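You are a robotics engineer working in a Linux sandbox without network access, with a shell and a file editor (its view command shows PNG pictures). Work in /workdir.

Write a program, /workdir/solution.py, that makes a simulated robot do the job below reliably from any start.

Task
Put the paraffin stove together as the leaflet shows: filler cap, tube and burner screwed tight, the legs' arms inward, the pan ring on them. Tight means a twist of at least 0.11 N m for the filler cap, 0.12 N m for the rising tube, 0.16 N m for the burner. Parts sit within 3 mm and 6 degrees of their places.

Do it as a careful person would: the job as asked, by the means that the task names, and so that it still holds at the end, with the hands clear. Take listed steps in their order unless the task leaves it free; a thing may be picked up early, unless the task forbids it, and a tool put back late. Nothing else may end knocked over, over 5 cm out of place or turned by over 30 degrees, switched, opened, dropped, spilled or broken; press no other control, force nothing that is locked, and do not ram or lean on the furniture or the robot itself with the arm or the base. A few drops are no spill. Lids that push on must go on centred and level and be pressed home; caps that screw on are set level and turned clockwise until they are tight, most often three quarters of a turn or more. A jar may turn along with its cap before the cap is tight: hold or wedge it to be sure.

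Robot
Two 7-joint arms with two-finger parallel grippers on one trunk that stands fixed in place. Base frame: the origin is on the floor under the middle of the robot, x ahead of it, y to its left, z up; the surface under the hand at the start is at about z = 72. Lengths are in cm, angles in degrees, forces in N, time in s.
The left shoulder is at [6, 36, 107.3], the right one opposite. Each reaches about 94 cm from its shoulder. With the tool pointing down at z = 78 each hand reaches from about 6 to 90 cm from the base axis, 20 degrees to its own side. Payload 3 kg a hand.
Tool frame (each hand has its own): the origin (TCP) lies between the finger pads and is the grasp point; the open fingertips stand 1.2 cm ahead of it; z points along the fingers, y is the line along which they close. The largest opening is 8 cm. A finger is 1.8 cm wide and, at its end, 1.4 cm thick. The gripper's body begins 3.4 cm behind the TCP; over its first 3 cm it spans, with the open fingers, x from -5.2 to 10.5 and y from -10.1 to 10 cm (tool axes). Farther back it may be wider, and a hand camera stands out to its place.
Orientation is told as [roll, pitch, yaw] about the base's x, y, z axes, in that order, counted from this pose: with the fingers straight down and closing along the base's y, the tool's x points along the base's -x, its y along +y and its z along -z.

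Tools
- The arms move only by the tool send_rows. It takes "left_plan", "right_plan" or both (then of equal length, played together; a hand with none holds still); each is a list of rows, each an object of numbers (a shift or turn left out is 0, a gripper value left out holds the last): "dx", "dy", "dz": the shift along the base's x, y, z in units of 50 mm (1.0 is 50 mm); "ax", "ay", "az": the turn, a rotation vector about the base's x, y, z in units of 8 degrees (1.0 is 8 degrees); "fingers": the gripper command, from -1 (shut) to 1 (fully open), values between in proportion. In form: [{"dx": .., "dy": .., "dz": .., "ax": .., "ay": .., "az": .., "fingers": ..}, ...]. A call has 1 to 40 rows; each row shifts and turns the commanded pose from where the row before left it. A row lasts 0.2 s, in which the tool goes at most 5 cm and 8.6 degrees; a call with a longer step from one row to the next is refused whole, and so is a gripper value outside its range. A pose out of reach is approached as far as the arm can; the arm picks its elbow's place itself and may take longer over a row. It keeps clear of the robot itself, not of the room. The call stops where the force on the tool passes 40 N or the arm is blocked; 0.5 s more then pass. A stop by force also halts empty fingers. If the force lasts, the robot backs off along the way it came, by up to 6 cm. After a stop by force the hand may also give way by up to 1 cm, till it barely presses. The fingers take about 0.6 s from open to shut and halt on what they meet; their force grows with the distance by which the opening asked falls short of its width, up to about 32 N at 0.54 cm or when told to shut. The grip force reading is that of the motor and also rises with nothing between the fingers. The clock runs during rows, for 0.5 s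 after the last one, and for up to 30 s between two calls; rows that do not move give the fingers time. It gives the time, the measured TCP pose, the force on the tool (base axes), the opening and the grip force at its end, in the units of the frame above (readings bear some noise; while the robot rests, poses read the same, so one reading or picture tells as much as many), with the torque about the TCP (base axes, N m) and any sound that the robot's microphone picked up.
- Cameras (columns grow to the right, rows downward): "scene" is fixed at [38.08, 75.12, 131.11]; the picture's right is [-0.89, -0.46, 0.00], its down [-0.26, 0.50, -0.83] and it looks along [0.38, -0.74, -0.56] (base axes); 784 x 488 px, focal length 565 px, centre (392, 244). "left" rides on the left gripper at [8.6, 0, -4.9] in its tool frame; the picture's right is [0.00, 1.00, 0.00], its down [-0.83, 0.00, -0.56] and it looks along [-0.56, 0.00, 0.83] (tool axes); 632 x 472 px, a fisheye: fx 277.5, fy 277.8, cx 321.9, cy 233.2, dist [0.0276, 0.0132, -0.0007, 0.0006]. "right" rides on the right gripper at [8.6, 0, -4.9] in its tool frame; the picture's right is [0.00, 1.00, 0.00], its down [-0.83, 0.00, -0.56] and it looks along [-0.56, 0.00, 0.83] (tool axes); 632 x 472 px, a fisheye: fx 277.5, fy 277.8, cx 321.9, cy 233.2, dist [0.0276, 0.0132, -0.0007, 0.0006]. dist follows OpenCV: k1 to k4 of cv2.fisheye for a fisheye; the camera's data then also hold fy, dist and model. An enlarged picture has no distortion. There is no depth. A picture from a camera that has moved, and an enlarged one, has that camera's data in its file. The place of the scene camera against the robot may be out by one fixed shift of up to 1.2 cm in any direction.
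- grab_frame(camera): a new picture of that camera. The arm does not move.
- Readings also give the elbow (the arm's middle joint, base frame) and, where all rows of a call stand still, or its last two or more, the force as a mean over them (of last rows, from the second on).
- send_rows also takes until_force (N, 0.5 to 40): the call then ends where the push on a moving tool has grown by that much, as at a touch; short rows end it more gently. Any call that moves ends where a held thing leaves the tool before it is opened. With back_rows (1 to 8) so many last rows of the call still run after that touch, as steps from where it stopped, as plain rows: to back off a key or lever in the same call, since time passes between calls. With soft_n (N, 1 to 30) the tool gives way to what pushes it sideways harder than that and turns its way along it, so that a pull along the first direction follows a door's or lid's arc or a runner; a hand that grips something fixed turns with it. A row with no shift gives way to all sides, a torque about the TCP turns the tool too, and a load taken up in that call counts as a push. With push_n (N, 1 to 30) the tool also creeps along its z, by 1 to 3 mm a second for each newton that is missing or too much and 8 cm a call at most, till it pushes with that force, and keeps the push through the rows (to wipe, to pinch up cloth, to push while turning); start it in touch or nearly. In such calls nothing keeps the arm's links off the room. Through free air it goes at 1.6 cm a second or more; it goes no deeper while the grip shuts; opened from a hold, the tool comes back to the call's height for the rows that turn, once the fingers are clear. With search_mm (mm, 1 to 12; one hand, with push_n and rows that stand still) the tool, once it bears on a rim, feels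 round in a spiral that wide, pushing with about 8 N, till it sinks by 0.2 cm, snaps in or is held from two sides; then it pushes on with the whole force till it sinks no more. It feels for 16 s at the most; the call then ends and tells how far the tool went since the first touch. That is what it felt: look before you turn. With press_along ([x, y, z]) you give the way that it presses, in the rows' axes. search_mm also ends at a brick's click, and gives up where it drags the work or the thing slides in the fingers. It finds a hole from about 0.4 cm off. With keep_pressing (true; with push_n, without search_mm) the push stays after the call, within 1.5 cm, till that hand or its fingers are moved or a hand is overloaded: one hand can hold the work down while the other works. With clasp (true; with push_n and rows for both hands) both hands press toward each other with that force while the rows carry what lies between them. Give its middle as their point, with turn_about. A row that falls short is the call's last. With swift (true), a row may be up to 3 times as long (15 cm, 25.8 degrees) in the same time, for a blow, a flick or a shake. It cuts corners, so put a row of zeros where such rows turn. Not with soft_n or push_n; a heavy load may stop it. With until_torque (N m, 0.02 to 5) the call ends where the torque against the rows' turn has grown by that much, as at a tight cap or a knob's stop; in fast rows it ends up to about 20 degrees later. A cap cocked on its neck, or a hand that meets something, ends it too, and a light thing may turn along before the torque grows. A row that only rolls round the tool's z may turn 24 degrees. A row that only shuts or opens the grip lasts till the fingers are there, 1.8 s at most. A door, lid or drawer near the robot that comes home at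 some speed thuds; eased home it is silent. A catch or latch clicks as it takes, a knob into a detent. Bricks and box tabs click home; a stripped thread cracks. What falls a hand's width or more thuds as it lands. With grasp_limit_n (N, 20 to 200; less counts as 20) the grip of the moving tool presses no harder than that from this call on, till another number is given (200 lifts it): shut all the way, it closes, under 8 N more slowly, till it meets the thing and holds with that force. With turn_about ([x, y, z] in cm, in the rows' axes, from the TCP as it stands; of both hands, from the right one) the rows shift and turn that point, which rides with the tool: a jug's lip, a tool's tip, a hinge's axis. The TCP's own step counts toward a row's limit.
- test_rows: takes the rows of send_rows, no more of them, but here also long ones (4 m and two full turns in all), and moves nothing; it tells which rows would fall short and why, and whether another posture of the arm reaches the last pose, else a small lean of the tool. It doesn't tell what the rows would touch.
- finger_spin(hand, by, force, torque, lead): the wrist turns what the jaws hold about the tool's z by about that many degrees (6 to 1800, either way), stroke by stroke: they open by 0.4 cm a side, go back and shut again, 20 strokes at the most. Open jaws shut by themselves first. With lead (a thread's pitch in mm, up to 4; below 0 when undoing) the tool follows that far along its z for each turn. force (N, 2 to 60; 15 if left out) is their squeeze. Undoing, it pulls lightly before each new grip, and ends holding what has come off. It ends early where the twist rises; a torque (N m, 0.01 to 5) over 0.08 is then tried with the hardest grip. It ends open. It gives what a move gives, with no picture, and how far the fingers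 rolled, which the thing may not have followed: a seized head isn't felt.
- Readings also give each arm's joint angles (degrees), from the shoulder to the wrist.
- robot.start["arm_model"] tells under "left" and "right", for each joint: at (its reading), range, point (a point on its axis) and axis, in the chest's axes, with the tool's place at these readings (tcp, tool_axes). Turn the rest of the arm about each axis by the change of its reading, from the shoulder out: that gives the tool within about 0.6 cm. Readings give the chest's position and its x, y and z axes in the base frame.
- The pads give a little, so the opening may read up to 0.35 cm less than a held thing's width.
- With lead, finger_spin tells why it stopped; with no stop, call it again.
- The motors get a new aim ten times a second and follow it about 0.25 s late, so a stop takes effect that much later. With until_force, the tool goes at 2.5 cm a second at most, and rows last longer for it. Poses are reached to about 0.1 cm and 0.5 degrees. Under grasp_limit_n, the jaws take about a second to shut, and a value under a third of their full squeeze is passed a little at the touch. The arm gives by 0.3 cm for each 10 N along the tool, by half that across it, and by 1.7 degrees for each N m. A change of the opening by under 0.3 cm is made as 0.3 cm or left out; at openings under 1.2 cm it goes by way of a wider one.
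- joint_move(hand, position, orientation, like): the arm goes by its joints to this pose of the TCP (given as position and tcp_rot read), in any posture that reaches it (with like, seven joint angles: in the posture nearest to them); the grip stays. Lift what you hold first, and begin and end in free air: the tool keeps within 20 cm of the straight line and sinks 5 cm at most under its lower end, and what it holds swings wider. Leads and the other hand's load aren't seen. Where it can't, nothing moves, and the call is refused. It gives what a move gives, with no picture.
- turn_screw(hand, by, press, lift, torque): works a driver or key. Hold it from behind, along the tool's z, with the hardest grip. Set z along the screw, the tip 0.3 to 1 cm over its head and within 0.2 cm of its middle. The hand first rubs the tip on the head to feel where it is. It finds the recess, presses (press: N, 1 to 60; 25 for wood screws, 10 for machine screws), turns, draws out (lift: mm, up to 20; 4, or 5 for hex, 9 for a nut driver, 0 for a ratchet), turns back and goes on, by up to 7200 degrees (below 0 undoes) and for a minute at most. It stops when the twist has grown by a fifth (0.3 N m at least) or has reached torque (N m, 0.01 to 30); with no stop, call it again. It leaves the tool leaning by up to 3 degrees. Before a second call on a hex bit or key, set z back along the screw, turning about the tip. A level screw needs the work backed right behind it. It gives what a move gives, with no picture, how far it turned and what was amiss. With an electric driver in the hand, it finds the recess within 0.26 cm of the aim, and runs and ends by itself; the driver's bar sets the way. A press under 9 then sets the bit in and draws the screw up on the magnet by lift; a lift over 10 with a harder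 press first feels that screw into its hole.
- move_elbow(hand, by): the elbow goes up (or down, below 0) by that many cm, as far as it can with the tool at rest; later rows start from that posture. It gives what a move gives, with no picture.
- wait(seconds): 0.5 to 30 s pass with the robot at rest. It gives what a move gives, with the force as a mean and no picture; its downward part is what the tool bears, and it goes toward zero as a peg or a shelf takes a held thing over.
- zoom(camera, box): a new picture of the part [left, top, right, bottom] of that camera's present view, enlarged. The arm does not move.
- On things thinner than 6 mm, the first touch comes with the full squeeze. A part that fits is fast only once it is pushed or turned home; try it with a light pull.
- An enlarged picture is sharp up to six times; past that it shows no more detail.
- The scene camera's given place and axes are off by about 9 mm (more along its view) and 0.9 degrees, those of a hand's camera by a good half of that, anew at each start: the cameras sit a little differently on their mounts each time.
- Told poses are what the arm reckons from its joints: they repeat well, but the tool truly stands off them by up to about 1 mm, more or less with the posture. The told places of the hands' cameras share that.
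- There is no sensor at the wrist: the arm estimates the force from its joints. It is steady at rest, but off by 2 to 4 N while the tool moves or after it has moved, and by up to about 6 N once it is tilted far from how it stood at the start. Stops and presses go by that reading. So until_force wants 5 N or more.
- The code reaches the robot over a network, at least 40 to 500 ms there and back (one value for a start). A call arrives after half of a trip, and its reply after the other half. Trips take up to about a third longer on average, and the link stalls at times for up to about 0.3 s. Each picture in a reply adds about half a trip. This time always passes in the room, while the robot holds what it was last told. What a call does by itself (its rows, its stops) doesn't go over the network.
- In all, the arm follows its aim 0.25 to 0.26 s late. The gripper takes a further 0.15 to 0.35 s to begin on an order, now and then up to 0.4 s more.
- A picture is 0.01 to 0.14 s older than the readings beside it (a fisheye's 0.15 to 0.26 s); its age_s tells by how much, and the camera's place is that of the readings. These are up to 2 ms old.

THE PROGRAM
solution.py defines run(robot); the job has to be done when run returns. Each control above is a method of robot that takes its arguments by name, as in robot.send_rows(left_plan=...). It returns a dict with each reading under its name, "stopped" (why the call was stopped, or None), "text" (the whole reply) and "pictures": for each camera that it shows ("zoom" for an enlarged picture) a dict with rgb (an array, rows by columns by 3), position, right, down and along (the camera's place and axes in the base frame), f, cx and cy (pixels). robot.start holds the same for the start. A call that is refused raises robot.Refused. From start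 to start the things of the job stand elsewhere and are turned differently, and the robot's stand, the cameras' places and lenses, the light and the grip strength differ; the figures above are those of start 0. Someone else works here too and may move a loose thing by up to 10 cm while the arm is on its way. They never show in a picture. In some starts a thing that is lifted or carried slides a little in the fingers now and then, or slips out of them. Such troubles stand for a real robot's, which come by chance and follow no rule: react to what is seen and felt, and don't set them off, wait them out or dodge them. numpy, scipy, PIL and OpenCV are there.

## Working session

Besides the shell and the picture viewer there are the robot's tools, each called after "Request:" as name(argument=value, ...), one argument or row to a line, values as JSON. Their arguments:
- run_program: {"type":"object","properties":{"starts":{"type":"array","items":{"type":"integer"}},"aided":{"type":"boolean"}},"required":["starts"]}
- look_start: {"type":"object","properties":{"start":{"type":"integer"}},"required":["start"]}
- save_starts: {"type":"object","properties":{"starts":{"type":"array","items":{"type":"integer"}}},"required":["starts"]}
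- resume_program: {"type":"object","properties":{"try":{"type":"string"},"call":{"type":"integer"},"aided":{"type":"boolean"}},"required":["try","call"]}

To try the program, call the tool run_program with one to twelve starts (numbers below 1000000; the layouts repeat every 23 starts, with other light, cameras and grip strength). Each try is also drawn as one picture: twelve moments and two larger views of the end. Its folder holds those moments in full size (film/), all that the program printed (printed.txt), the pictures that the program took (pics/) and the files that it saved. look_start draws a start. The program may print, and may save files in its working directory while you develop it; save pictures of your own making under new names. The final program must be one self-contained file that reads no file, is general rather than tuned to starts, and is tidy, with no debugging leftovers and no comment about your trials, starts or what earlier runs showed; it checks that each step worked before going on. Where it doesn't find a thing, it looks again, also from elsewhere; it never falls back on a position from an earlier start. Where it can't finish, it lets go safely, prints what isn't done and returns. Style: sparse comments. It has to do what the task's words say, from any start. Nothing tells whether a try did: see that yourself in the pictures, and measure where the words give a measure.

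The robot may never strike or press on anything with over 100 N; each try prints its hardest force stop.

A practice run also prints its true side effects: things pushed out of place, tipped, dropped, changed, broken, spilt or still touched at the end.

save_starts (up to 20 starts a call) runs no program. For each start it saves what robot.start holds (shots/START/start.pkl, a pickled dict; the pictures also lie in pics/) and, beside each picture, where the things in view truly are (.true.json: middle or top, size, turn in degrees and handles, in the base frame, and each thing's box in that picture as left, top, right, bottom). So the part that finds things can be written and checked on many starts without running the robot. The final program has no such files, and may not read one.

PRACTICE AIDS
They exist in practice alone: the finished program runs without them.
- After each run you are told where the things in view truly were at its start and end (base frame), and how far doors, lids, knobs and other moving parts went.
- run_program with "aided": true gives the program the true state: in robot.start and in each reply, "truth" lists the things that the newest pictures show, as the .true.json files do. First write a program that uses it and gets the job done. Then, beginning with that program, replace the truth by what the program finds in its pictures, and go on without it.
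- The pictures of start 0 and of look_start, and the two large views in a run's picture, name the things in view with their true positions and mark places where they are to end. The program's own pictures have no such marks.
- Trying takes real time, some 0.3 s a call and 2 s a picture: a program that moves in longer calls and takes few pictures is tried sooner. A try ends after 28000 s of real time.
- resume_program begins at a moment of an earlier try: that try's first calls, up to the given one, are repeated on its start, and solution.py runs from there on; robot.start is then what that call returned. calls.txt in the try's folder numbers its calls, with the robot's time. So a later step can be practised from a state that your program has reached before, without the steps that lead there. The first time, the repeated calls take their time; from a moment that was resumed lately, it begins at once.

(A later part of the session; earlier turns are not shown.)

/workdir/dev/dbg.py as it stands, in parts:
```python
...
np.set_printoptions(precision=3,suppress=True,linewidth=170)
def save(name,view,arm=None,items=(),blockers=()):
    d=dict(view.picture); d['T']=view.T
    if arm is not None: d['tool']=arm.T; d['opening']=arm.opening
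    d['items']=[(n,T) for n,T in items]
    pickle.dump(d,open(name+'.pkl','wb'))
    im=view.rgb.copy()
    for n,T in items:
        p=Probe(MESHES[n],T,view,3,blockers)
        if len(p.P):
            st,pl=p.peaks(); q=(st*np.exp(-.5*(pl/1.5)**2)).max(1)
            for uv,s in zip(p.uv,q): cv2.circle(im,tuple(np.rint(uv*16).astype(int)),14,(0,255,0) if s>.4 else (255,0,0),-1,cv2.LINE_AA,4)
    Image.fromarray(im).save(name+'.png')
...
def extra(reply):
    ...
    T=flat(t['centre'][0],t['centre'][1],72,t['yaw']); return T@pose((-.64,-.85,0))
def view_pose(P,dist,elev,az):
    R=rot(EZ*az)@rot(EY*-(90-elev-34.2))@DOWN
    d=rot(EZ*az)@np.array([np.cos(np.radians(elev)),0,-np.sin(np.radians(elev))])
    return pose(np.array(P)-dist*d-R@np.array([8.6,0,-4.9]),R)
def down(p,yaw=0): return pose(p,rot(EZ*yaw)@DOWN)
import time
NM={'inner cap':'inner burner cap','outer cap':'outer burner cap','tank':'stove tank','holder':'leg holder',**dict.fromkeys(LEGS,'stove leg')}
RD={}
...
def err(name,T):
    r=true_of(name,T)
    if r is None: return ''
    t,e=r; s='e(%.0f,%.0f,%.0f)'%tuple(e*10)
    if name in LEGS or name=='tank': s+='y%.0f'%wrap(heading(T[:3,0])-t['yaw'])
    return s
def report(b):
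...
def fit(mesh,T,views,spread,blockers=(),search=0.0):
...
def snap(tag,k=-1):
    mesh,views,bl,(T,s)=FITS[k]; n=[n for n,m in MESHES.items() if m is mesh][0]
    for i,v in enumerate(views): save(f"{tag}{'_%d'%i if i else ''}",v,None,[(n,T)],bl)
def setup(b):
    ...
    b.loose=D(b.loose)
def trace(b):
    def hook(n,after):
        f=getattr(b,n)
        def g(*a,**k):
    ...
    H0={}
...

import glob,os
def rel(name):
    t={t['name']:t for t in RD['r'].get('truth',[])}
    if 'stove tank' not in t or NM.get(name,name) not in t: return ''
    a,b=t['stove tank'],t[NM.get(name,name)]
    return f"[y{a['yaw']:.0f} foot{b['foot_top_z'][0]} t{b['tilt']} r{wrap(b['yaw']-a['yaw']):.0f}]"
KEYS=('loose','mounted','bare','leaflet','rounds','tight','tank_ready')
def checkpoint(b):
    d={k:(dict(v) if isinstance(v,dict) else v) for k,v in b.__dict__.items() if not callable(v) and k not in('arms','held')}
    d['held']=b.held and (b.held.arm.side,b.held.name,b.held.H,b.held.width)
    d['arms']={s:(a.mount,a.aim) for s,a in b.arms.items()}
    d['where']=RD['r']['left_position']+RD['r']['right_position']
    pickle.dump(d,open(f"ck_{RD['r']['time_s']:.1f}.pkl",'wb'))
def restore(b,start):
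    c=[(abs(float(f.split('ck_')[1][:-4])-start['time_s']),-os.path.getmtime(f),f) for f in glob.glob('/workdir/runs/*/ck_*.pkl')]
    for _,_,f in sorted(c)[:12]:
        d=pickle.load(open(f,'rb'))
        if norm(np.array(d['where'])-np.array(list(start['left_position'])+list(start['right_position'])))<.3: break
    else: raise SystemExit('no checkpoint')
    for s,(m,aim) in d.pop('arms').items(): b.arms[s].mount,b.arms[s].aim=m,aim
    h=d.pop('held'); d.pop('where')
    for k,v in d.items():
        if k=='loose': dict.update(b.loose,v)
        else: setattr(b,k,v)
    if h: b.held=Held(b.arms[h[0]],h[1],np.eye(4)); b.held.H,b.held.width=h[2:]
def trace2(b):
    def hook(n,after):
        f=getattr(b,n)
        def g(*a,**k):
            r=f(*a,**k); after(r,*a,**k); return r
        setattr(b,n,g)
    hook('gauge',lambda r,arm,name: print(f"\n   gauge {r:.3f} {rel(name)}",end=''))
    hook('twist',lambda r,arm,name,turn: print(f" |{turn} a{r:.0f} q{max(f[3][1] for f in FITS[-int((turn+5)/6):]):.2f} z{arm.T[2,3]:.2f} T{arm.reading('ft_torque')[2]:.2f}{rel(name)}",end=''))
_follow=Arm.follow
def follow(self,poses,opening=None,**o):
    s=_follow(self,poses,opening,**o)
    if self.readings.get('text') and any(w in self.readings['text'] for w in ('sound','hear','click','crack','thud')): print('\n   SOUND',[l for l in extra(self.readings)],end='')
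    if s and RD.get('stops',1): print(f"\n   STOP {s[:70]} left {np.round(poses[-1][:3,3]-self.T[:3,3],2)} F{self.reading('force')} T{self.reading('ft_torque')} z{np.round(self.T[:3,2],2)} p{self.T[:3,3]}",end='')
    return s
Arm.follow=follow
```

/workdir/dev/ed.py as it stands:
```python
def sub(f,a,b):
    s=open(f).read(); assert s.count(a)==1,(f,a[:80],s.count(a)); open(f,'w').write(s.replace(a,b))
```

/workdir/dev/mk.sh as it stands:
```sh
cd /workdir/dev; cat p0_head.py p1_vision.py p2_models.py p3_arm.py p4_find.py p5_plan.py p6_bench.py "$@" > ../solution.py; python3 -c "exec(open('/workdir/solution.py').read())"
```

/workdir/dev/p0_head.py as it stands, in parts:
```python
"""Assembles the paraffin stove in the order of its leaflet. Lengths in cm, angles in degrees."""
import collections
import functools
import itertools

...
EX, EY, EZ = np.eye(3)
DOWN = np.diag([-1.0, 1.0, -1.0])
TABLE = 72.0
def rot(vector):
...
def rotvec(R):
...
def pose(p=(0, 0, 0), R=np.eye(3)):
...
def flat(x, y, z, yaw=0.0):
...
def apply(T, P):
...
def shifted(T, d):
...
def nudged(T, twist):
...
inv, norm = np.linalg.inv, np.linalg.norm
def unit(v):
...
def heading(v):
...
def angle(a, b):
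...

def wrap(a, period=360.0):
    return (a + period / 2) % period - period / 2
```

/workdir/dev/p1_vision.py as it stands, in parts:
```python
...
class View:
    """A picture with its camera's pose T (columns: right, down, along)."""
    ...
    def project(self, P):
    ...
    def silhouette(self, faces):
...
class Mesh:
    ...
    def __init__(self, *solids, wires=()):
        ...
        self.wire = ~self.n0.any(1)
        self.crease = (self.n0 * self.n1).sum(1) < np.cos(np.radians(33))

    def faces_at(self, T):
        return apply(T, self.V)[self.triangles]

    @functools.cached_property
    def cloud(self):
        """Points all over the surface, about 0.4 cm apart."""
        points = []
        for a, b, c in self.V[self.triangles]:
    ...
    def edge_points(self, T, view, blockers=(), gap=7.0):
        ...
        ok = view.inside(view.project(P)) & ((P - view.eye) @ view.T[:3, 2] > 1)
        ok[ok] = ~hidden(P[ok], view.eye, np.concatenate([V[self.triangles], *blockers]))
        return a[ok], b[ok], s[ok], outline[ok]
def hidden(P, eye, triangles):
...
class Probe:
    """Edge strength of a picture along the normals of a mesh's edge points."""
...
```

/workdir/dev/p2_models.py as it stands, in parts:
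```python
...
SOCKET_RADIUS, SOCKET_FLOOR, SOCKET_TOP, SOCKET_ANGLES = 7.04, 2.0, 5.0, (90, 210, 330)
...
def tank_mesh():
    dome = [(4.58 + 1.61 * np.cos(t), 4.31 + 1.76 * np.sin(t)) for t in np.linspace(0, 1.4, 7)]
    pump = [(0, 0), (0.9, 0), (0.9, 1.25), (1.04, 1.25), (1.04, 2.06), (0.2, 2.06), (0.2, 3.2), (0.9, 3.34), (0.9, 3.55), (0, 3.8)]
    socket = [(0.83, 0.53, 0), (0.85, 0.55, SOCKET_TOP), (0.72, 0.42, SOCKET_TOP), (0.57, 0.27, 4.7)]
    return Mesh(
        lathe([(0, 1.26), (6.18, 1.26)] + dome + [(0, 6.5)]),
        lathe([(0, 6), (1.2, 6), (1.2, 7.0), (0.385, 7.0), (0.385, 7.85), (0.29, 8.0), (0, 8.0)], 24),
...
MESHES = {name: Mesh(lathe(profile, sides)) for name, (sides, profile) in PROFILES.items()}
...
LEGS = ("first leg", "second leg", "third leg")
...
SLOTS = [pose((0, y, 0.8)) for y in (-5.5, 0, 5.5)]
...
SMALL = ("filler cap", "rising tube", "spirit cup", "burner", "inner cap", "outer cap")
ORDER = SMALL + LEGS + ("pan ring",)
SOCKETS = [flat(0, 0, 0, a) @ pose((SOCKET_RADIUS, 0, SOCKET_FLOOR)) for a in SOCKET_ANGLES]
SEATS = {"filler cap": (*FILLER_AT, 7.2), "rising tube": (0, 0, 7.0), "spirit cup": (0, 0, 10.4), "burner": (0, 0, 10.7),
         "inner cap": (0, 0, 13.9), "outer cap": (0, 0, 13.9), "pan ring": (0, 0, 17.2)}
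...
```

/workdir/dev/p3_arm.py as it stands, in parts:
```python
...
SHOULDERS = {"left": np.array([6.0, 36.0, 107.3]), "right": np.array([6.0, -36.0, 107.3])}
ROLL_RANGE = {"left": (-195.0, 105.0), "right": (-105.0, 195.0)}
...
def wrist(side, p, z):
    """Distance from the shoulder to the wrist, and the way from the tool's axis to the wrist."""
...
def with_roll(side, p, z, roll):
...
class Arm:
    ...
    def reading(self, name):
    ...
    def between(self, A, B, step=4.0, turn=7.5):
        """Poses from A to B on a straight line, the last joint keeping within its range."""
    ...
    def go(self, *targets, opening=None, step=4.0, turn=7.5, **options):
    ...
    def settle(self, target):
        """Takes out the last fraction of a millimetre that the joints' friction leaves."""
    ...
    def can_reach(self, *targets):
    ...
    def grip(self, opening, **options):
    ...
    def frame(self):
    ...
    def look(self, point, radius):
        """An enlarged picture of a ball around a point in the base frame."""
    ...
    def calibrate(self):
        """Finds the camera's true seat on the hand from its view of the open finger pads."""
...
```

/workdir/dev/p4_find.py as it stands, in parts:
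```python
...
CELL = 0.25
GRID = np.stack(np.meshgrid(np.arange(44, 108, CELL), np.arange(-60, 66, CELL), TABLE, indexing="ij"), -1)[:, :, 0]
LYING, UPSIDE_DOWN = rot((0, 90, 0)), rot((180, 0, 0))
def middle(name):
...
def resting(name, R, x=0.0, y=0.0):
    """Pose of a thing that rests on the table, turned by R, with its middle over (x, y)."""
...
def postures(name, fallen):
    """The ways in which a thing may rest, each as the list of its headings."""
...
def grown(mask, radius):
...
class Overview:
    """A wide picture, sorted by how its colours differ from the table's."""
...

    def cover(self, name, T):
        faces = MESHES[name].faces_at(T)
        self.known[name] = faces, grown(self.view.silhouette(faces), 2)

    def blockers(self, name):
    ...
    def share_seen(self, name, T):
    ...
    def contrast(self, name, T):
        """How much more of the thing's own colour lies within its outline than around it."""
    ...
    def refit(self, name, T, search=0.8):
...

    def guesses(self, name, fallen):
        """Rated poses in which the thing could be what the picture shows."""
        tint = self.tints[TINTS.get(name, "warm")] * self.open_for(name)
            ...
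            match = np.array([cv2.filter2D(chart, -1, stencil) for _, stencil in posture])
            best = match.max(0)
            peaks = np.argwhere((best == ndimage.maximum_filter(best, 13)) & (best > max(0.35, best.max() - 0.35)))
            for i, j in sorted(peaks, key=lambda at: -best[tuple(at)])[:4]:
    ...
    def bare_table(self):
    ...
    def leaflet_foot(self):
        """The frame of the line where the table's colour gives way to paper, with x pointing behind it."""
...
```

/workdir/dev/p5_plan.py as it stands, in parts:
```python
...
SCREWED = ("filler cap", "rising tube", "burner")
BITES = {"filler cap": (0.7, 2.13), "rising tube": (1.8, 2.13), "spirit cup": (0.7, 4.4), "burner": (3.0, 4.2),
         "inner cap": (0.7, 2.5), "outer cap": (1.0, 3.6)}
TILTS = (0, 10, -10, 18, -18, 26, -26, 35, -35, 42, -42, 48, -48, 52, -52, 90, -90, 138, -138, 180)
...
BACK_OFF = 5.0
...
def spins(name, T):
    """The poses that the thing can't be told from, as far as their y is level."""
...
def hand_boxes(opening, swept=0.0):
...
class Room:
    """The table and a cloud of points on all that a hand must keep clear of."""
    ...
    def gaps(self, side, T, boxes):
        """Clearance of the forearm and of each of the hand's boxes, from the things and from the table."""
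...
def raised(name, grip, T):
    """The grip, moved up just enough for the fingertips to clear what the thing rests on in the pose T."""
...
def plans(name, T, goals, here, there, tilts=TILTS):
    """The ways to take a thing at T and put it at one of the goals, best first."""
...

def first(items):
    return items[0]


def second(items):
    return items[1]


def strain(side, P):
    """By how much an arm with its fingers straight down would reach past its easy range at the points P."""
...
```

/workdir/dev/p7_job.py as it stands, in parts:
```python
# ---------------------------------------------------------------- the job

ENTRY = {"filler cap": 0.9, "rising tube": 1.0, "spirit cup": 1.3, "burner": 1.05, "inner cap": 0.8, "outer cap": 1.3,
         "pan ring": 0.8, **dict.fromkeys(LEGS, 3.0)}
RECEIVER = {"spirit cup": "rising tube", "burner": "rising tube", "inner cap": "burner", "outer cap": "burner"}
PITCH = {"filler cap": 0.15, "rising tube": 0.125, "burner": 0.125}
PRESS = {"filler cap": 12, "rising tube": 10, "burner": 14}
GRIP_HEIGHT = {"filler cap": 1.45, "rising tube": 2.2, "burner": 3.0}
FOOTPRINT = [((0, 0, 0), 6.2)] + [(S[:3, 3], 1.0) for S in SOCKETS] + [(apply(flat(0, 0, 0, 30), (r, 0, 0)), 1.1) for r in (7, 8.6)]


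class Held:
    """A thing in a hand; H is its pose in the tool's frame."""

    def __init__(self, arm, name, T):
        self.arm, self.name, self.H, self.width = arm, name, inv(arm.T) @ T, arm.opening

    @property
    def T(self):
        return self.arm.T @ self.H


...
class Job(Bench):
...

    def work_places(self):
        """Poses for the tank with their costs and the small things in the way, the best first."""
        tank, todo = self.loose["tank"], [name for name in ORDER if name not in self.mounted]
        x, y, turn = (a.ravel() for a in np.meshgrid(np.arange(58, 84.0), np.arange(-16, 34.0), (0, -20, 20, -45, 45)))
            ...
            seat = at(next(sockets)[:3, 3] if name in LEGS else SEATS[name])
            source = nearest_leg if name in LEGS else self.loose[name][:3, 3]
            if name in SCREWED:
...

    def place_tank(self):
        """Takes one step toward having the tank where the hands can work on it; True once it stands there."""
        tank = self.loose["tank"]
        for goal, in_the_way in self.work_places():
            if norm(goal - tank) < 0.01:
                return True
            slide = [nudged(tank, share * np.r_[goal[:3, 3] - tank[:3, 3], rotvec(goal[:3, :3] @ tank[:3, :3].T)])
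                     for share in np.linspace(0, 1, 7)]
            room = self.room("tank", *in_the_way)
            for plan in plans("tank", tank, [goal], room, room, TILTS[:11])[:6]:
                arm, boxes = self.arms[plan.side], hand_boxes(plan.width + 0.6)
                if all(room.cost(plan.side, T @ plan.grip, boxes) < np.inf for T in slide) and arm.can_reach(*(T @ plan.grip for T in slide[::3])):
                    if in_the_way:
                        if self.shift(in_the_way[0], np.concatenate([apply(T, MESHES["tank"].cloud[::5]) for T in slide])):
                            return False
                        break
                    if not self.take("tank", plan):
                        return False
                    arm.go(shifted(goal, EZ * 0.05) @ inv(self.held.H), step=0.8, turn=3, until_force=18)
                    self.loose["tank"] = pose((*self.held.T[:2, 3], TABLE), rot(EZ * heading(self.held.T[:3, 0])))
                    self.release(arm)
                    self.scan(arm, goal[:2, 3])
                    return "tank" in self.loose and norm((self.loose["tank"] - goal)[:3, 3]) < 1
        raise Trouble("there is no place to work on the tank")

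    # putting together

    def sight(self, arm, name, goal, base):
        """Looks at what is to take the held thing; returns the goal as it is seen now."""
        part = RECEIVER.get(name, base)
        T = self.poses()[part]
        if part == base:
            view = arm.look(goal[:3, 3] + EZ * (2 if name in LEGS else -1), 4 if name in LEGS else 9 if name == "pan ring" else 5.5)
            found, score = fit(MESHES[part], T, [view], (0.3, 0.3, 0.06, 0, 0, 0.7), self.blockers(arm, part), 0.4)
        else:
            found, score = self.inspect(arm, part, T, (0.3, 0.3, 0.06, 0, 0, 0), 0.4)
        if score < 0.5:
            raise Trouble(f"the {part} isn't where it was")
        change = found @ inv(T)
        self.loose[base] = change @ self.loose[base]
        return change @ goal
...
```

View /tmp/m.png

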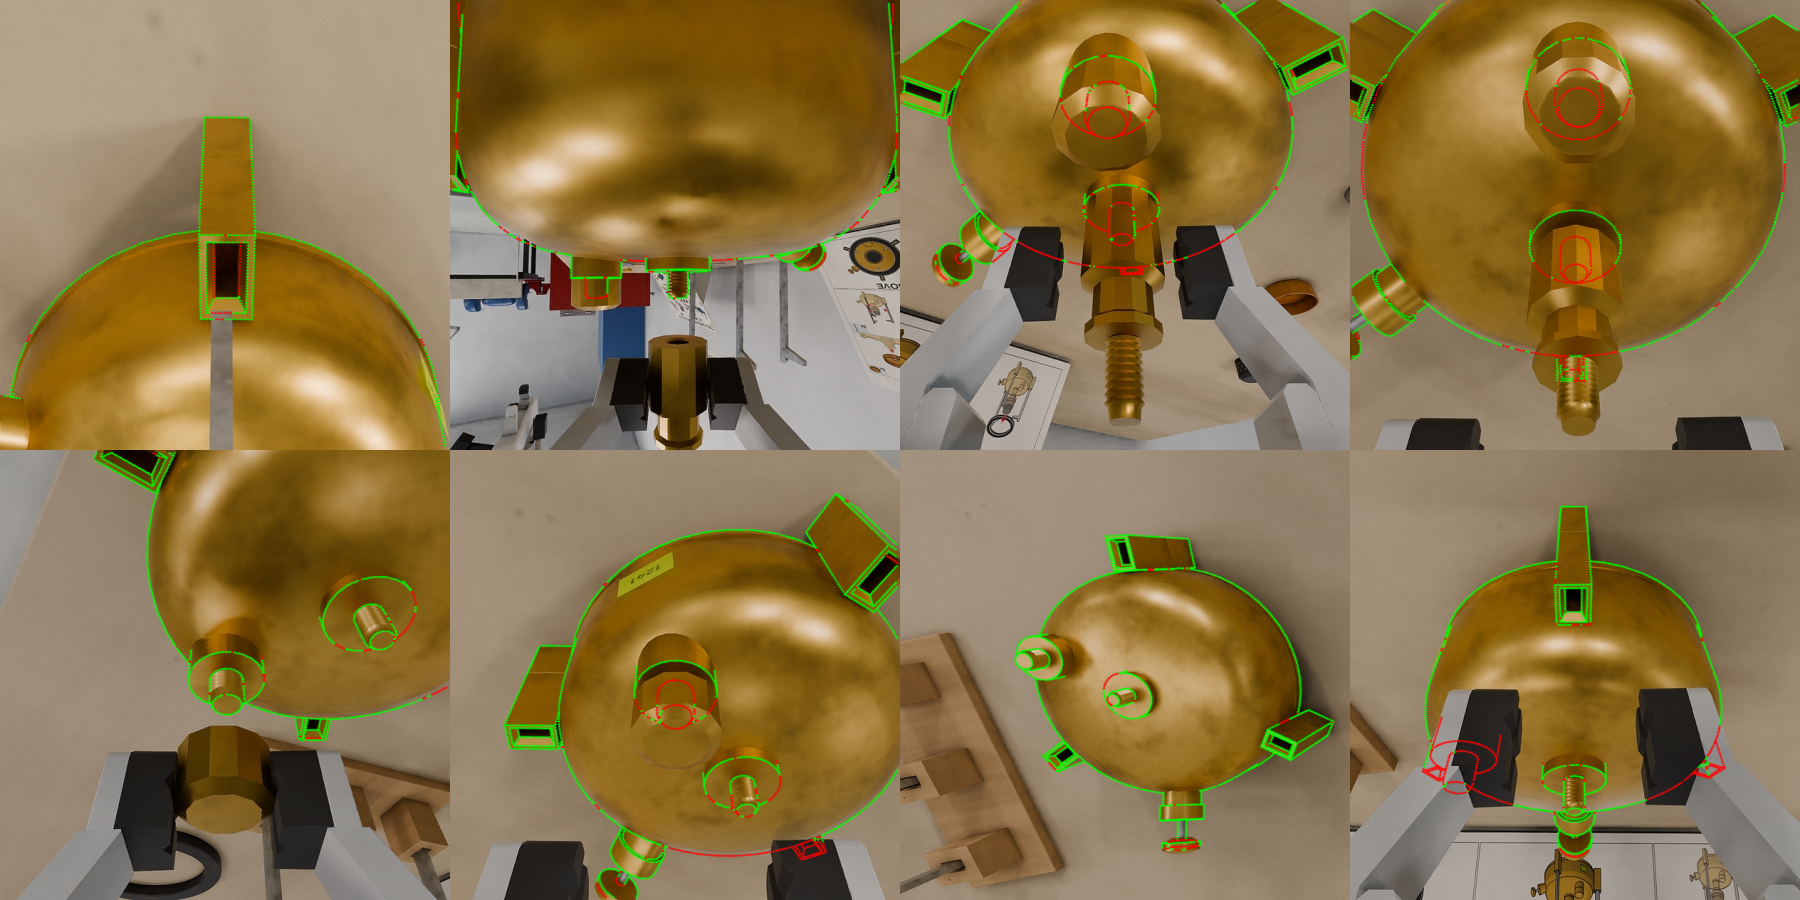

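```bash
cd /workdir/dev && mkdir -p old && cp p*.py old/ && python3 - <<'EOF'
exec(open('ed.py').read())
sub('p0_head.py','import collections\n','import collections\nimport copy\n')
sub('p0_head.py','''def wrap(a, period=360.0):''','''def turned(T, pivot, vector):
    return pose(pivot, rot(vector)) @ shifted(T, -pivot)


def swung(T, pivot, point, seen):
    """T turned about a pivot, so that one of its points moves toward where it was seen."""
    return turned(T, pivot, unit(np.cross(point - pivot, seen - pivot)) * angle(point - pivot, seen - pivot))


def first(items):
    return items[0]


def second(items):
    return items[1]


def wrap(a, period=360.0):''')
sub('p5_plan.py','''def first(items):
    return items[0]


def second(items):
    return items[1]


''','')
sub('p1_vision.py','''        self.crease = (self.n0 * self.n1).sum(1) < np.cos(np.radians(33))
''','''        self.crease = (self.n0 * self.n1).sum(1) < np.cos(np.radians(33))
        self.focus = np.zeros(3), np.inf

    def near(self, point, radius):
        """The same mesh, with only the edges within a ball counting."""
        part = copy.copy(self)
        part.focus = point, radius
        return part
''')
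sub('p1_vision.py','''        ok[ok] = ~hidden(''','''        ok &= norm(P - apply(T, self.focus[0]), axis=1) < self.focus[1]
        ok[ok] = ~hidden(''')
sub('p2_models.py','''(4.58 + 1.61 * np.cos(t), 4.31 + 1.76 * np.sin(t)) for t in np.linspace(0, 1.4, 7)]''','''(4.45 + 1.74 * np.cos(t), 4.27 + 2.0 * np.sin(t)) for t in np.linspace(0, 1.3, 7)]''')
sub('p2_models.py','[(0.83, 0.53, 0), (0.85, 0.55, SOCKET_TOP)','[(0.82, 0.52, 0), (0.855, 0.555, SOCKET_TOP)')
sub('p2_models.py','[(0, 1.26), (6.18, 1.26)] + dome','[(0, 1.54), (6.265, 1.54), (6.265, 1.7), (6.19, 1.9)] + dome')
sub('p4_find.py','''    def guesses(self, name, fallen):
        """Rated poses in which the thing could be what the picture shows."""''','''    def guesses(self, name, fallen, region):
        """Rated poses within a region of the grid in which the thing could be what the picture shows."""''')
sub('p4_find.py','best = match.max(0)\n','best = match.max(0) * region\n')
EOF
cat > p6_bench.py <<'EOF'
# ---------------------------------------------------------------- what is known of the table

THINGS = ("tank", "holder") + ORDER
PARKED = {"left": pose((48, 46, 104), DOWN), "right": pose((48, -46, 104), DOWN)}
OUTLOOKS = [[(76, 33, 74, 0), (76, 3, 74, -12), (76, -28, 74, 0)],
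            [(72, 44, 70, 20), (72, 18, 66, -25), (72, -12, 66, 25), (72, -38, 70, -20)],
            [(80, 26, 62, 25), (66, 26, 84, 0), (66, 0, 84, -20), (80, -4, 62, 30), (66, -24, 84, 0)]]
SURE = collections.defaultdict(lambda: 0.6, {"tank": 0.52, "holder": 0.5, "pan ring": 0.5})
LEG_TOP, LEG_FOOT = np.array([-1.2, 0, 15.0]), np.array([0, 0, 0.0])


class Trouble(Exception):
    """A step didn't go as planned; it may be tried again."""


def extent(name):
    return min(norm(MESHES[name].V - middle(name), axis=1).max(), 8.5)


def fit_standing_leg(T, views, blockers):
    """Fits a leg that stands in a slot, where it may lean a few degrees any way."""
    mesh = MESHES[LEGS[0]]
    found = fit(mesh.near(LEG_TOP, 3), T, views[:1], (0.5, 0.5, 0.03, 0.5, 0.5, 2), blockers, 0.8)[0]
    T = swung(T, apply(T, (0, 0, 1.3)), apply(T, LEG_TOP), apply(found, LEG_TOP))
    return fit(mesh, T, views, (0.1, 0.1, 0.06, 1, 1, 2), blockers)


class Bench:
    def __init__(self, robot):
        readings = dict(robot.start)
        self.arms = {side: Arm(robot, side, readings) for side in SHOULDERS}
        self.loose, self.mounted, self.held = {}, {}, None
        self.bare = np.zeros(GRID.shape[:2], bool)
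        self.leaflet = 0.0, flat(92, 0, TABLE)
        self.lost_at, self.upset, self.rounds = [], set(), 0

    def poses(self):
        known = dict(self.loose)
        if "tank" in known:
            known.update({name: known["tank"] @ T for name, T in self.mounted.items()})
        return known

    def missing(self):
        return [name for name in THINGS if name not in self.loose and name not in self.mounted
                and not (self.held and self.held.name == name)]

    def forget(self, name):
        for leg in LEGS:
            if name == "holder" and self.in_holder(leg):
                del self.loose[leg]
        if name in self.loose:
            self.lost_at.append(self.loose.pop(name)[:2, 3])

    def in_holder(self, name):
        return name in LEGS and name in self.loose and "holder" in self.loose and self.loose[name][2, 2] > 0.95 and any(
            norm(apply(self.loose["holder"], S[:3, 3]) - self.loose[name][:3, 3]) < 1 for S in SLOTS)

    def free_slots(self):
        slots = [self.loose["holder"] @ S for S in SLOTS]
        return [S for S in slots if all(norm(S[:3, 3] - self.loose[leg][:3, 3]) > 1.5 for leg in LEGS if leg in self.loose)]

    def seats(self, name):
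        tank = self.loose["tank"]
        if name not in LEGS:
            return [tank @ pose(SEATS[name])]
        return [tank @ S for S in SOCKETS
                if all(norm((S - self.mounted[leg])[:2, 3]) > 2 for leg in LEGS if leg in self.mounted)]

    def room(self, *without):
        board = np.array([(0.55 * h, y, h) for h in range(0, 28) for y in range(-70, 50)], float)
        return Room(np.concatenate([apply(self.leaflet[1], board)] + [
            apply(T, MESHES[name].cloud) for name, T in self.poses().items() if name not in without]))

    def blockers(self, arm, name, table=True):
        faces = [arm.blockers()]
        if self.held and self.held.name != name:
            faces.append(MESHES[self.held.name].faces_at(self.held.T))
        return faces + [MESHES[other].faces_at(T) for other, T in self.poses().items() if table and other != name]

    def region(self):
        """The cells of the grid where the stove's things may be."""
        return (GRID[..., 1] > -52) & ((apply(inv(self.leaflet[1]), GRID)[..., 0] < -1.5) | (self.leaflet[0] < 0.3))

    def margin(self):
        """For each cell of the grid, how far it lies inside the usable part of the table."""
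        labels, _ = ndimage.label(ndimage.binary_opening(self.bare, iterations=3))
        top = np.argwhere(labels == np.bincount(labels[labels > 0]).argmax())
        inside = cv2.fillConvexPoly(np.zeros(labels.shape, np.uint8), cv2.convexHull(np.int32(top[:, ::-1])), 1) > 0
        return ndimage.distance_transform_edt(inside & self.region()) * CELL

    # moving about

    def way(self, arm, goal, opening, lowest):
        """Two corners that take the hand up, across and down to the goal, as low as is safe."""
        room, boxes, start = self.room(), hand_boxes(opening), arm.aim
        base = max(start[2, 3], goal[2, 3], lowest)
        for level in base + np.arange(0, 25, 1.5):
            A, B = (shifted(T, EZ * (level - T[2, 3])) for T in (start, goal))
            if all(self.passes(room, arm, T, boxes) for T in arm.between(A, B, 1.5, 10)):
                return A, B
        raise Trouble("there is no clear way")

    def passes(self, room, arm, T, boxes):
        if min(gaps.min() for gaps in room.gaps(arm.side, T, boxes)) < 0.9:
            return False
        if not self.held or self.held.arm is not arm:
            return True
        load = apply(T @ self.held.H, MESHES[self.held.name].cloud[::3])
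        return load[:, 2].min() > TABLE + 0.9 and room.tree.query(load, distance_upper_bound=1.0)[0].min() > 0.9

    def park(self, arm):
        if norm(arm.aim[:3, 3] - PARKED[arm.side][:3, 3]) > 2:
            self.move(arm, PARKED[arm.side], 8, TABLE + 24)

    def travel(self, arm, goal, opening=None, lowest=0.0):
        self.park(next(other for other in self.arms.values() if other is not arm))
        self.move(arm, goal, opening, lowest)

    def move(self, arm, goal, opening, lowest):
        A, B = self.way(arm, goal, max(arm.opening, opening or 0), lowest)
        stopped = arm.go(A, step=2.5) if norm(A - arm.aim) > 0.1 else None
        stopped = stopped or arm.go(B, shifted(goal, EZ * min(3, B[2, 3] - goal[2, 3])), opening=opening, step=3)
        stopped = stopped or (arm.go(goal, step=1.5) if B[2, 3] > goal[2, 3] + 0.01 else None)
        off = inv(goal) @ arm.T
        if stopped or norm(off[:3, 3]) > 0.8 or norm(rotvec(off)) > 3:
            raise Trouble(stopped or f"the {arm.side} hand fell short")

    # looking

    def inspect(self, arm, name, T, spread, search=0.6):
        """Looks closely at a thing near the pose T; returns its pose and how well that matches."""
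        blockers = self.blockers(arm, name)
        if name in LEGS and T[2, 2] > 0.95:
            return fit_standing_leg(T, [arm.look(apply(T, LEG_TOP), 3.8), arm.look(apply(T, (0, 0, 4.5)), 3)], blockers)
        view = arm.look(apply(T, middle(name)), extent(name) + 0.4 + search)
        return fit(MESHES[name], T, [view], spread, blockers, search)

    def survey(self, wanted=THINGS):
        """Looks where things were lost and then all over the table, each time from other places, till they are found."""
        def absent():
            return [name for name in self.missing() if name in wanted]

        for place in self.lost_at[-3:]:
            for azimuth in (0, 35, -35):
                if absent():
                    self.scan(place, 74, azimuth)
        self.lost_at.clear()
        for _ in range(2 * len(OUTLOOKS)):
            if not absent():
                return
            for x, y, elevation, azimuth in OUTLOOKS[self.rounds % len(OUTLOOKS)]:
                if absent() or not self.rounds:
                    self.scan((x, y), elevation, azimuth)
            self.rounds += 1
            self.upset.update(absent())
        if absent():
            raise Trouble("not found: " + ", ".join(absent()))

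    def scan(self, place, elevation=74, azimuth=0, arm=None):
        """Checks the known things in a wide picture and looks for the others. Tells whether anything has changed."""
        point = np.array([*np.clip(place, (66, -40), (80, 44)), TABLE])
        arm = self.held.arm if self.held else arm or self.arms["left" if point[1] > -2 else "right"]
        outlooks = [view_pose(point, 42, lower, azimuth) for lower in range(elevation, 40, -3)]
        outlooks = [T for T in outlooks if wrist(arm.side, T[:3, 3], T[:3, 2])[0] < 69]
        if not outlooks:
            return False
        self.travel(arm, outlooks[0], None if self.held else 8, TABLE + 24)
        seen, before = Overview(arm.look(point, 26), np.concatenate(self.blockers(arm, None, False))), dict(self.loose)
        self.bare |= seen.bare_table()
        if self.leaflet[0] < 0.6:
            self.leaflet = max(self.leaflet, seen.leaflet_foot(), key=first)
        seen.cover(self.poses())
        for name, T in before.items():
            if name in self.loose and not self.in_holder(name) and seen.share_seen(name, T) > (0.5 if name == "tank" else 0.7):
                rating, _, there = seen.refit(name, T)
                if rating < 0.22 or norm(apply(there, middle(name)) - apply(T, middle(name))) > 0.45:
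                    self.forget(name)
        for group in (["tank"], ["holder"], ["pan ring"], SMALL, LEGS):
            seen.cover(self.poses())
            self.identify(arm, seen, [name for name in group if name in self.missing()])
            if group == ["holder"]:
                self.check_places(arm, seen)
        if not self.missing():
            self.lost_at.clear()
        return any(self.loose.get(name) is not before.get(name) for name in THINGS)

    def identify(self, arm, seen, names):
        names = names[:1] if names and names[0] in LEGS else names
        guesses = [g for name in names for g in seen.guesses(name, name in self.upset, self.region()) if g[0] > 0.25]
        guesses.sort(key=first, reverse=True)
        while guesses:
            centre = apply(guesses[0][2], middle(guesses[0][1]))
            close = [norm((apply(T, middle(name)) - centre)[:2]) < 2.5 for _, name, T in guesses]
            rivals = list(itertools.compress(guesses, close))[:8]
            if names == ["tank"]:
                rivals = [(0, "tank", rivals[0][2] @ flat(0, 0, 0, turn)) for turn in (0, 120, 240)]
            view, rated = arm.look(centre, max(extent(name) for _, name, _ in rivals) + 1.2), []
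            for _, name, T in rivals:
                tilt = 0 if abs(T[2, 2]) > 0.9 or name in LEGS else 3
                riders = [MESHES[part].faces_at(T @ S) for part, S in self.mounted.items() if name == "tank"]
                T, score = fit(MESHES[name], T, [view], (0.3, 0.3, 0.02 + tilt / 50, tilt, tilt, 8), seen.blockers(name) + riders, 0.4)
                rated.append((score * (1 + seen.contrast(name, T)), score, name, T))
            _, score, name, T = max(rated, key=first)
            if score > SURE[name]:
                self.loose[name] = T
                seen.cover(self.poses())
            guesses = [g for g, c in zip(guesses, close) if not c and g[1] not in self.loose]

    def check_places(self, arm, seen):
        """Looks for missing legs in the holder."""
        for S in self.free_slots() if "holder" in self.loose else ():
            names = [name for name in LEGS if name in self.missing()]
            if names and seen.view.inside(seen.view.project(apply(S, LEG_TOP)), 30):
                view = arm.look(apply(S, middle(names[0])), 8.5)
                T, score = max((fit_standing_leg(S @ flat(0, 0, 0, turn), [view], seen.blockers(names[0]))
                                for turn in (0, 180)), key=second)
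                if score > SURE[names[0]]:
                    self.loose[names[0]] = T
                    seen.cover(self.poses())


EOF
python3 - <<'EOF'
exec(open('/workdir/dev/ed.py').read())
sub('/workdir/dev/p4_find.py','''    def cover(self, name, T):
        faces = MESHES[name].faces_at(T)
        self.known[name] = faces, grown(self.view.silhouette(faces), 2)
''','''    def cover(self, poses):
        """Marks the things at these poses, and no others, as accounted for."""
        self.known = {name: self.known.get(name) for name in poses}
        for name, T in poses.items():
            if not self.known[name]:
                faces = MESHES[name].faces_at(T)
                self.known[name] = faces, grown(self.view.silhouette(faces), 2)
''')
EOF
rm p7_job.py
cat > p7_hands.py <<'EOF'
# ---------------------------------------------------------------- taking and placing

THREAD = {"filler cap": 0.45, "rising tube": 0.5, "burner": 0.5}
ENTRY = {"filler cap": 0.45, "rising tube": 0.5, "spirit cup": 1.3, "burner": 0.5, "inner cap": 0.8, "outer cap": 1.3,
         "pan ring": 0.8, **dict.fromkeys(LEGS, 3.0)}
RECEIVER = {"spirit cup": "rising tube", "burner": "rising tube", "inner cap": "burner", "outer cap": "burner"}
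NUDGES = ((0, 0), (0, 0), (0.16, 0), (-0.16, 0), (0, 0.14), (0, -0.14))


class Held:
    """A thing in a hand. H is its pose in the tool's frame; base is what it goes on, or None for the table."""

    def __init__(self, arm, name, T, goal=None, base=None):
        self.arm, self.name, self.H, self.width = arm, name, inv(arm.T) @ T, arm.opening
        self.goal, self.base, self.tries = goal, base, 0

    @property
    def T(self):
        return self.arm.T @ self.H


def aligned(name, goal, T):
    """The goal, turned about its axis to match T where the thing is round."""
    M = inv(goal) @ T
    return goal if name in LEGS else goal @ flat(0, 0, 0, heading((M[0, 0] + M[1, 1], M[1, 0] - M[0, 1])))


def in_place(name, T, goal, slack=0.0):
    off = inv(goal) @ T
    turn = norm(rotvec(off)) if name in LEGS else angle(off[:3, 2], EZ)
    return norm(off[:2, 3]) < 0.25 + slack and abs(off[2, 3]) < 0.22 + slack and turn < 5.5


class Hands(Bench):
    def resting_seats(self, name):
        """Where a part comes to rest when it is set on the stove."""
        return [shifted(S, EZ * THREAD.get(name, 0)) for S in self.seats(name)]

    def choose(self, name, goals):
        room = self.room(name)
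        for plan in plans(name, self.loose[name], goals, room, room)[:14]:
            arm, pick, place = self.arms[plan.side], plan.start @ plan.grip, plan.goal @ plan.grip
            level = max(pick[2, 3], place[2, 3]) + 5
            if arm.can_reach(shifted(pick, -BACK_OFF * pick[:3, 2]), pick,
                             *(shifted(T, EZ * (level - T[2, 3])) for T in (pick, place)), place):
                return plan
        return None

    def take(self, name, plan, base=None):
        """Grips the thing as planned; False if anything turns out to have been moved."""
        arm, pick = self.arms[plan.side], plan.start @ plan.grip
        if self.scan(apply(plan.start, middle(name))[:2], arm=arm) or self.missing():
            return False
        self.travel(arm, shifted(pick, -BACK_OFF * pick[:3, 2]), min(plan.width + 1.6, 8), TABLE + 22)
        T, score = self.locate(arm, name, plan.start, pick[:3, 3])
        if score < SURE[name] or norm(apply(T, plan.grip[:3, 3]) - pick[:3, 3]) > 1.0:
            self.forget(name)
            return False
        self.loose[name] = T = min(spins(name, T), key=lambda S: norm(rotvec(inv(S) @ plan.start)))
        pick = T @ raised(name, plan.grip, T)
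        stopped = arm.go(shifted(pick, -2.5 * pick[:3, 2]), step=1.5, until_force=12) or arm.go(pick, step=0.4, until_force=10)
        if stopped and norm(arm.T[:3, 3] - pick[:3, 3]) > 0.25:
            self.withdraw(arm)
            self.forget(name)
            raise Trouble(f"the fingers met something beside the {name}")
        if not stopped:
            arm.settle(pick)
        arm.grip(0, grasp_limit_n=200)
        if not -min(0.4, plan.width / 2) < arm.opening - plan.width < 0.25:
            self.release(arm)
            self.forget(name)
            raise Trouble(f"the fingers missed the {name}")
        self.held = Held(arm, name, T, plan.goal, base)
        self.held.H[1, 3] -= apply(self.held.H, plan.grip[:3, 3])[1]
        if name != "tank":
            del self.loose[name]
        return True

    def locate(self, arm, name, T, spot):
        """The exact pose of a loose thing, seen from just above the spot where it is to be gripped."""
        if name == "tank":
            view = arm.look((spot + T[:3, 3]) / 2 + EZ, 7)
            return fit(MESHES[name], T, [view], (0.3, 0.3, 0.06, 0, 0, 2), self.blockers(arm, name), 0.5)
        if name in LEGS and T[2, 2] < 0.95:
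            return fit(MESHES[name], T, [arm.look(spot, 7)], (0.3, 0.3, 0.04, 0, 0, 2), self.blockers(arm, name), 0.5)
        tilt = 0 if abs(T[2, 2]) > 0.999 else 3
        return self.inspect(arm, name, T, (0.4, 0.4, 0.06, tilt, tilt, 6 if tilt or name in SCREWED[:2] else 0))

    def withdraw(self, arm):
        arm.go(shifted(arm.aim, -BACK_OFF * arm.aim[:3, 2]), step=1.5)

    def release(self, arm):
        arm.grip(min(arm.opening + 0.9, 8))
        self.held = None
        self.withdraw(arm)

    def check_hold(self):
        held = self.held
        if held and held.arm.opening < held.width - min(0.7, held.width / 2):
            self.held = None
            self.upset.add(held.name)
            self.lost_at.append(held.T[:2, 3])
            raise Trouble(f"the {held.name} slipped out of the fingers")

    def measure(self):
        """Sees how the held thing sits in the fingers."""
        self.check_hold()
        held, arm, name = self.held, self.held.arm, self.held.name
        mesh, to_tool, spread = MESHES[name], inv(arm.T), (0.15, 0.08, 0.12, 1, 2, 1)
        blockers = [apply(to_tool, faces) for faces in self.blockers(arm, name)]

        def views(*balls):
            return [View(arm.look(apply(held.T, point), radius).picture, arm.mount) for point, radius in balls]

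        def fit_leg(H):
            found = fit(mesh.near(LEG_FOOT, 1.6), H, seen[:1], (0.5, 0.2, 0.02, 0, 0, 0), blockers, 0.7)[0]
            return fit(mesh, swung(H, np.zeros(3), apply(H, LEG_FOOT), apply(found, LEG_FOOT)), seen, spread, blockers)

        if name in LEGS:
            seen = views(((0, 0, 1.5), 3), (LEG_TOP, 3.8))
            H, score = fit_leg(held.H)
        else:
            seen = views((middle(name), extent(name) + 0.8))
            H, score = fit(mesh, held.H, seen, spread, blockers, 0.3)
        if score < 0.78:
            slid = [turned(shifted(held.H, -to_tool[:3, 2] * drop), np.zeros(3), EY * turn)
                    for drop in (0, 0.5) for turn in (0, 7, -7, 15, -15, 25, -25)]
            H, score = max([(H, score + 0.03)] + [fit(mesh, S, seen, (0.3, 0.1, 0.3, 3, 4, 3), blockers, 0.5) for S in slid], key=second)
        if score < SURE[name]:
            raise Trouble(f"the {name} can't be made out in the fingers")
        held.H = H

    def sight(self, arm, goal, base, part=None):
        """Looks at the spot that is to take a part; returns the goal as it is seen now."""
        for name, radius in ((part or base, 3.2), (base, 9)):
            T, spot = self.poses()[name], goal[:3, 3] + EZ * (2.3 if goal[2, 3] < TABLE + 4 else -0.5)
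            if radius > 5:
                spot = apply(T, middle(name))
            found, score = fit(MESHES[name].near(apply(inv(T), spot), radius + 0.5), T, [arm.look(spot, radius + 0.5)],
                               (0.3, 0.3, 0.06, 0, 0, 0.3 if radius < 5 else 1.5), self.blockers(arm, name), 0.45)
            if score > (0.55 if radius < 5 else 0.45):
                change = found @ inv(T)
                self.loose[base] = shifted(change @ self.loose[base], EZ * 0)
                return change @ goal
        self.forget(base)
        raise Trouble(f"the {base} isn't where it was")

    def carry(self, goal, height):
        """Lifts the held thing and brings it to that height over the goal."""
        held, arm = self.held, self.held.arm
        if held.T[2, 3] < TABLE + 5:
            lift = held.T[:3, 2] * 3.6 if held.name in LEGS and held.T[2, 2] > 0.95 else EZ * 1.5
            stopped = arm.go(shifted(arm.aim, lift), step=0.7)
            if stopped:
                raise Trouble(stopped)
        self.travel(arm, shifted(goal, EZ * height) @ inv(held.H))

    def lower(self, goal):
        """Lowers the held thing straight onto the goal; returns by how much it stays above it."""
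        held, arm, gap = self.held, self.held.arm, np.inf
        for limit in (6, 8, 10):
            stopped = arm.go(shifted(arm.aim, -EZ * (held.T[2, 3] - goal[2, 3] + 0.15)), step=0.12, until_force=limit)
            self.check_hold()
            before, gap = gap, held.T[2, 3] - goal[2, 3]
            if not stopped or gap < 0.1 or gap > before - 0.05:
                break
        return gap

    def suitable(self, goals):
        """The pose, of those that are as good as the goals, that suits the present grip best."""
        held, room = self.held, self.room()
        arm, boxes, rated = held.arm, hand_boxes(held.width + 0.8, BACK_OFF), []
        for goal in goals:
            upright = held.name not in LEGS and abs(goal[2, 2]) > 0.99
            for S in spins(held.name, aligned(held.name, goal, held.T)) if upright else [aligned(held.name, goal, T) for T in spins(held.name, goal)]:
                tool = shifted(S, EZ * 0.15) @ inv(held.H)
                change = norm(rotvec(inv(held.goal) @ S)) / 30 + norm((held.goal - S)[:3, 3]) / 5
                rated.append((room.cost(arm.side, tool, boxes) + change, S, tool))
        for cost, S, tool in sorted(rated, key=first)[:6]:
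            if cost < np.inf and arm.can_reach(shifted(tool, EZ * 5), tool):
                return S
        return None

    def set_down(self, goal):
        name, arm = self.held.name, self.held.arm
        self.carry(goal, 1.2)
        self.measure()
        goal = aligned(name, goal, self.held.T)
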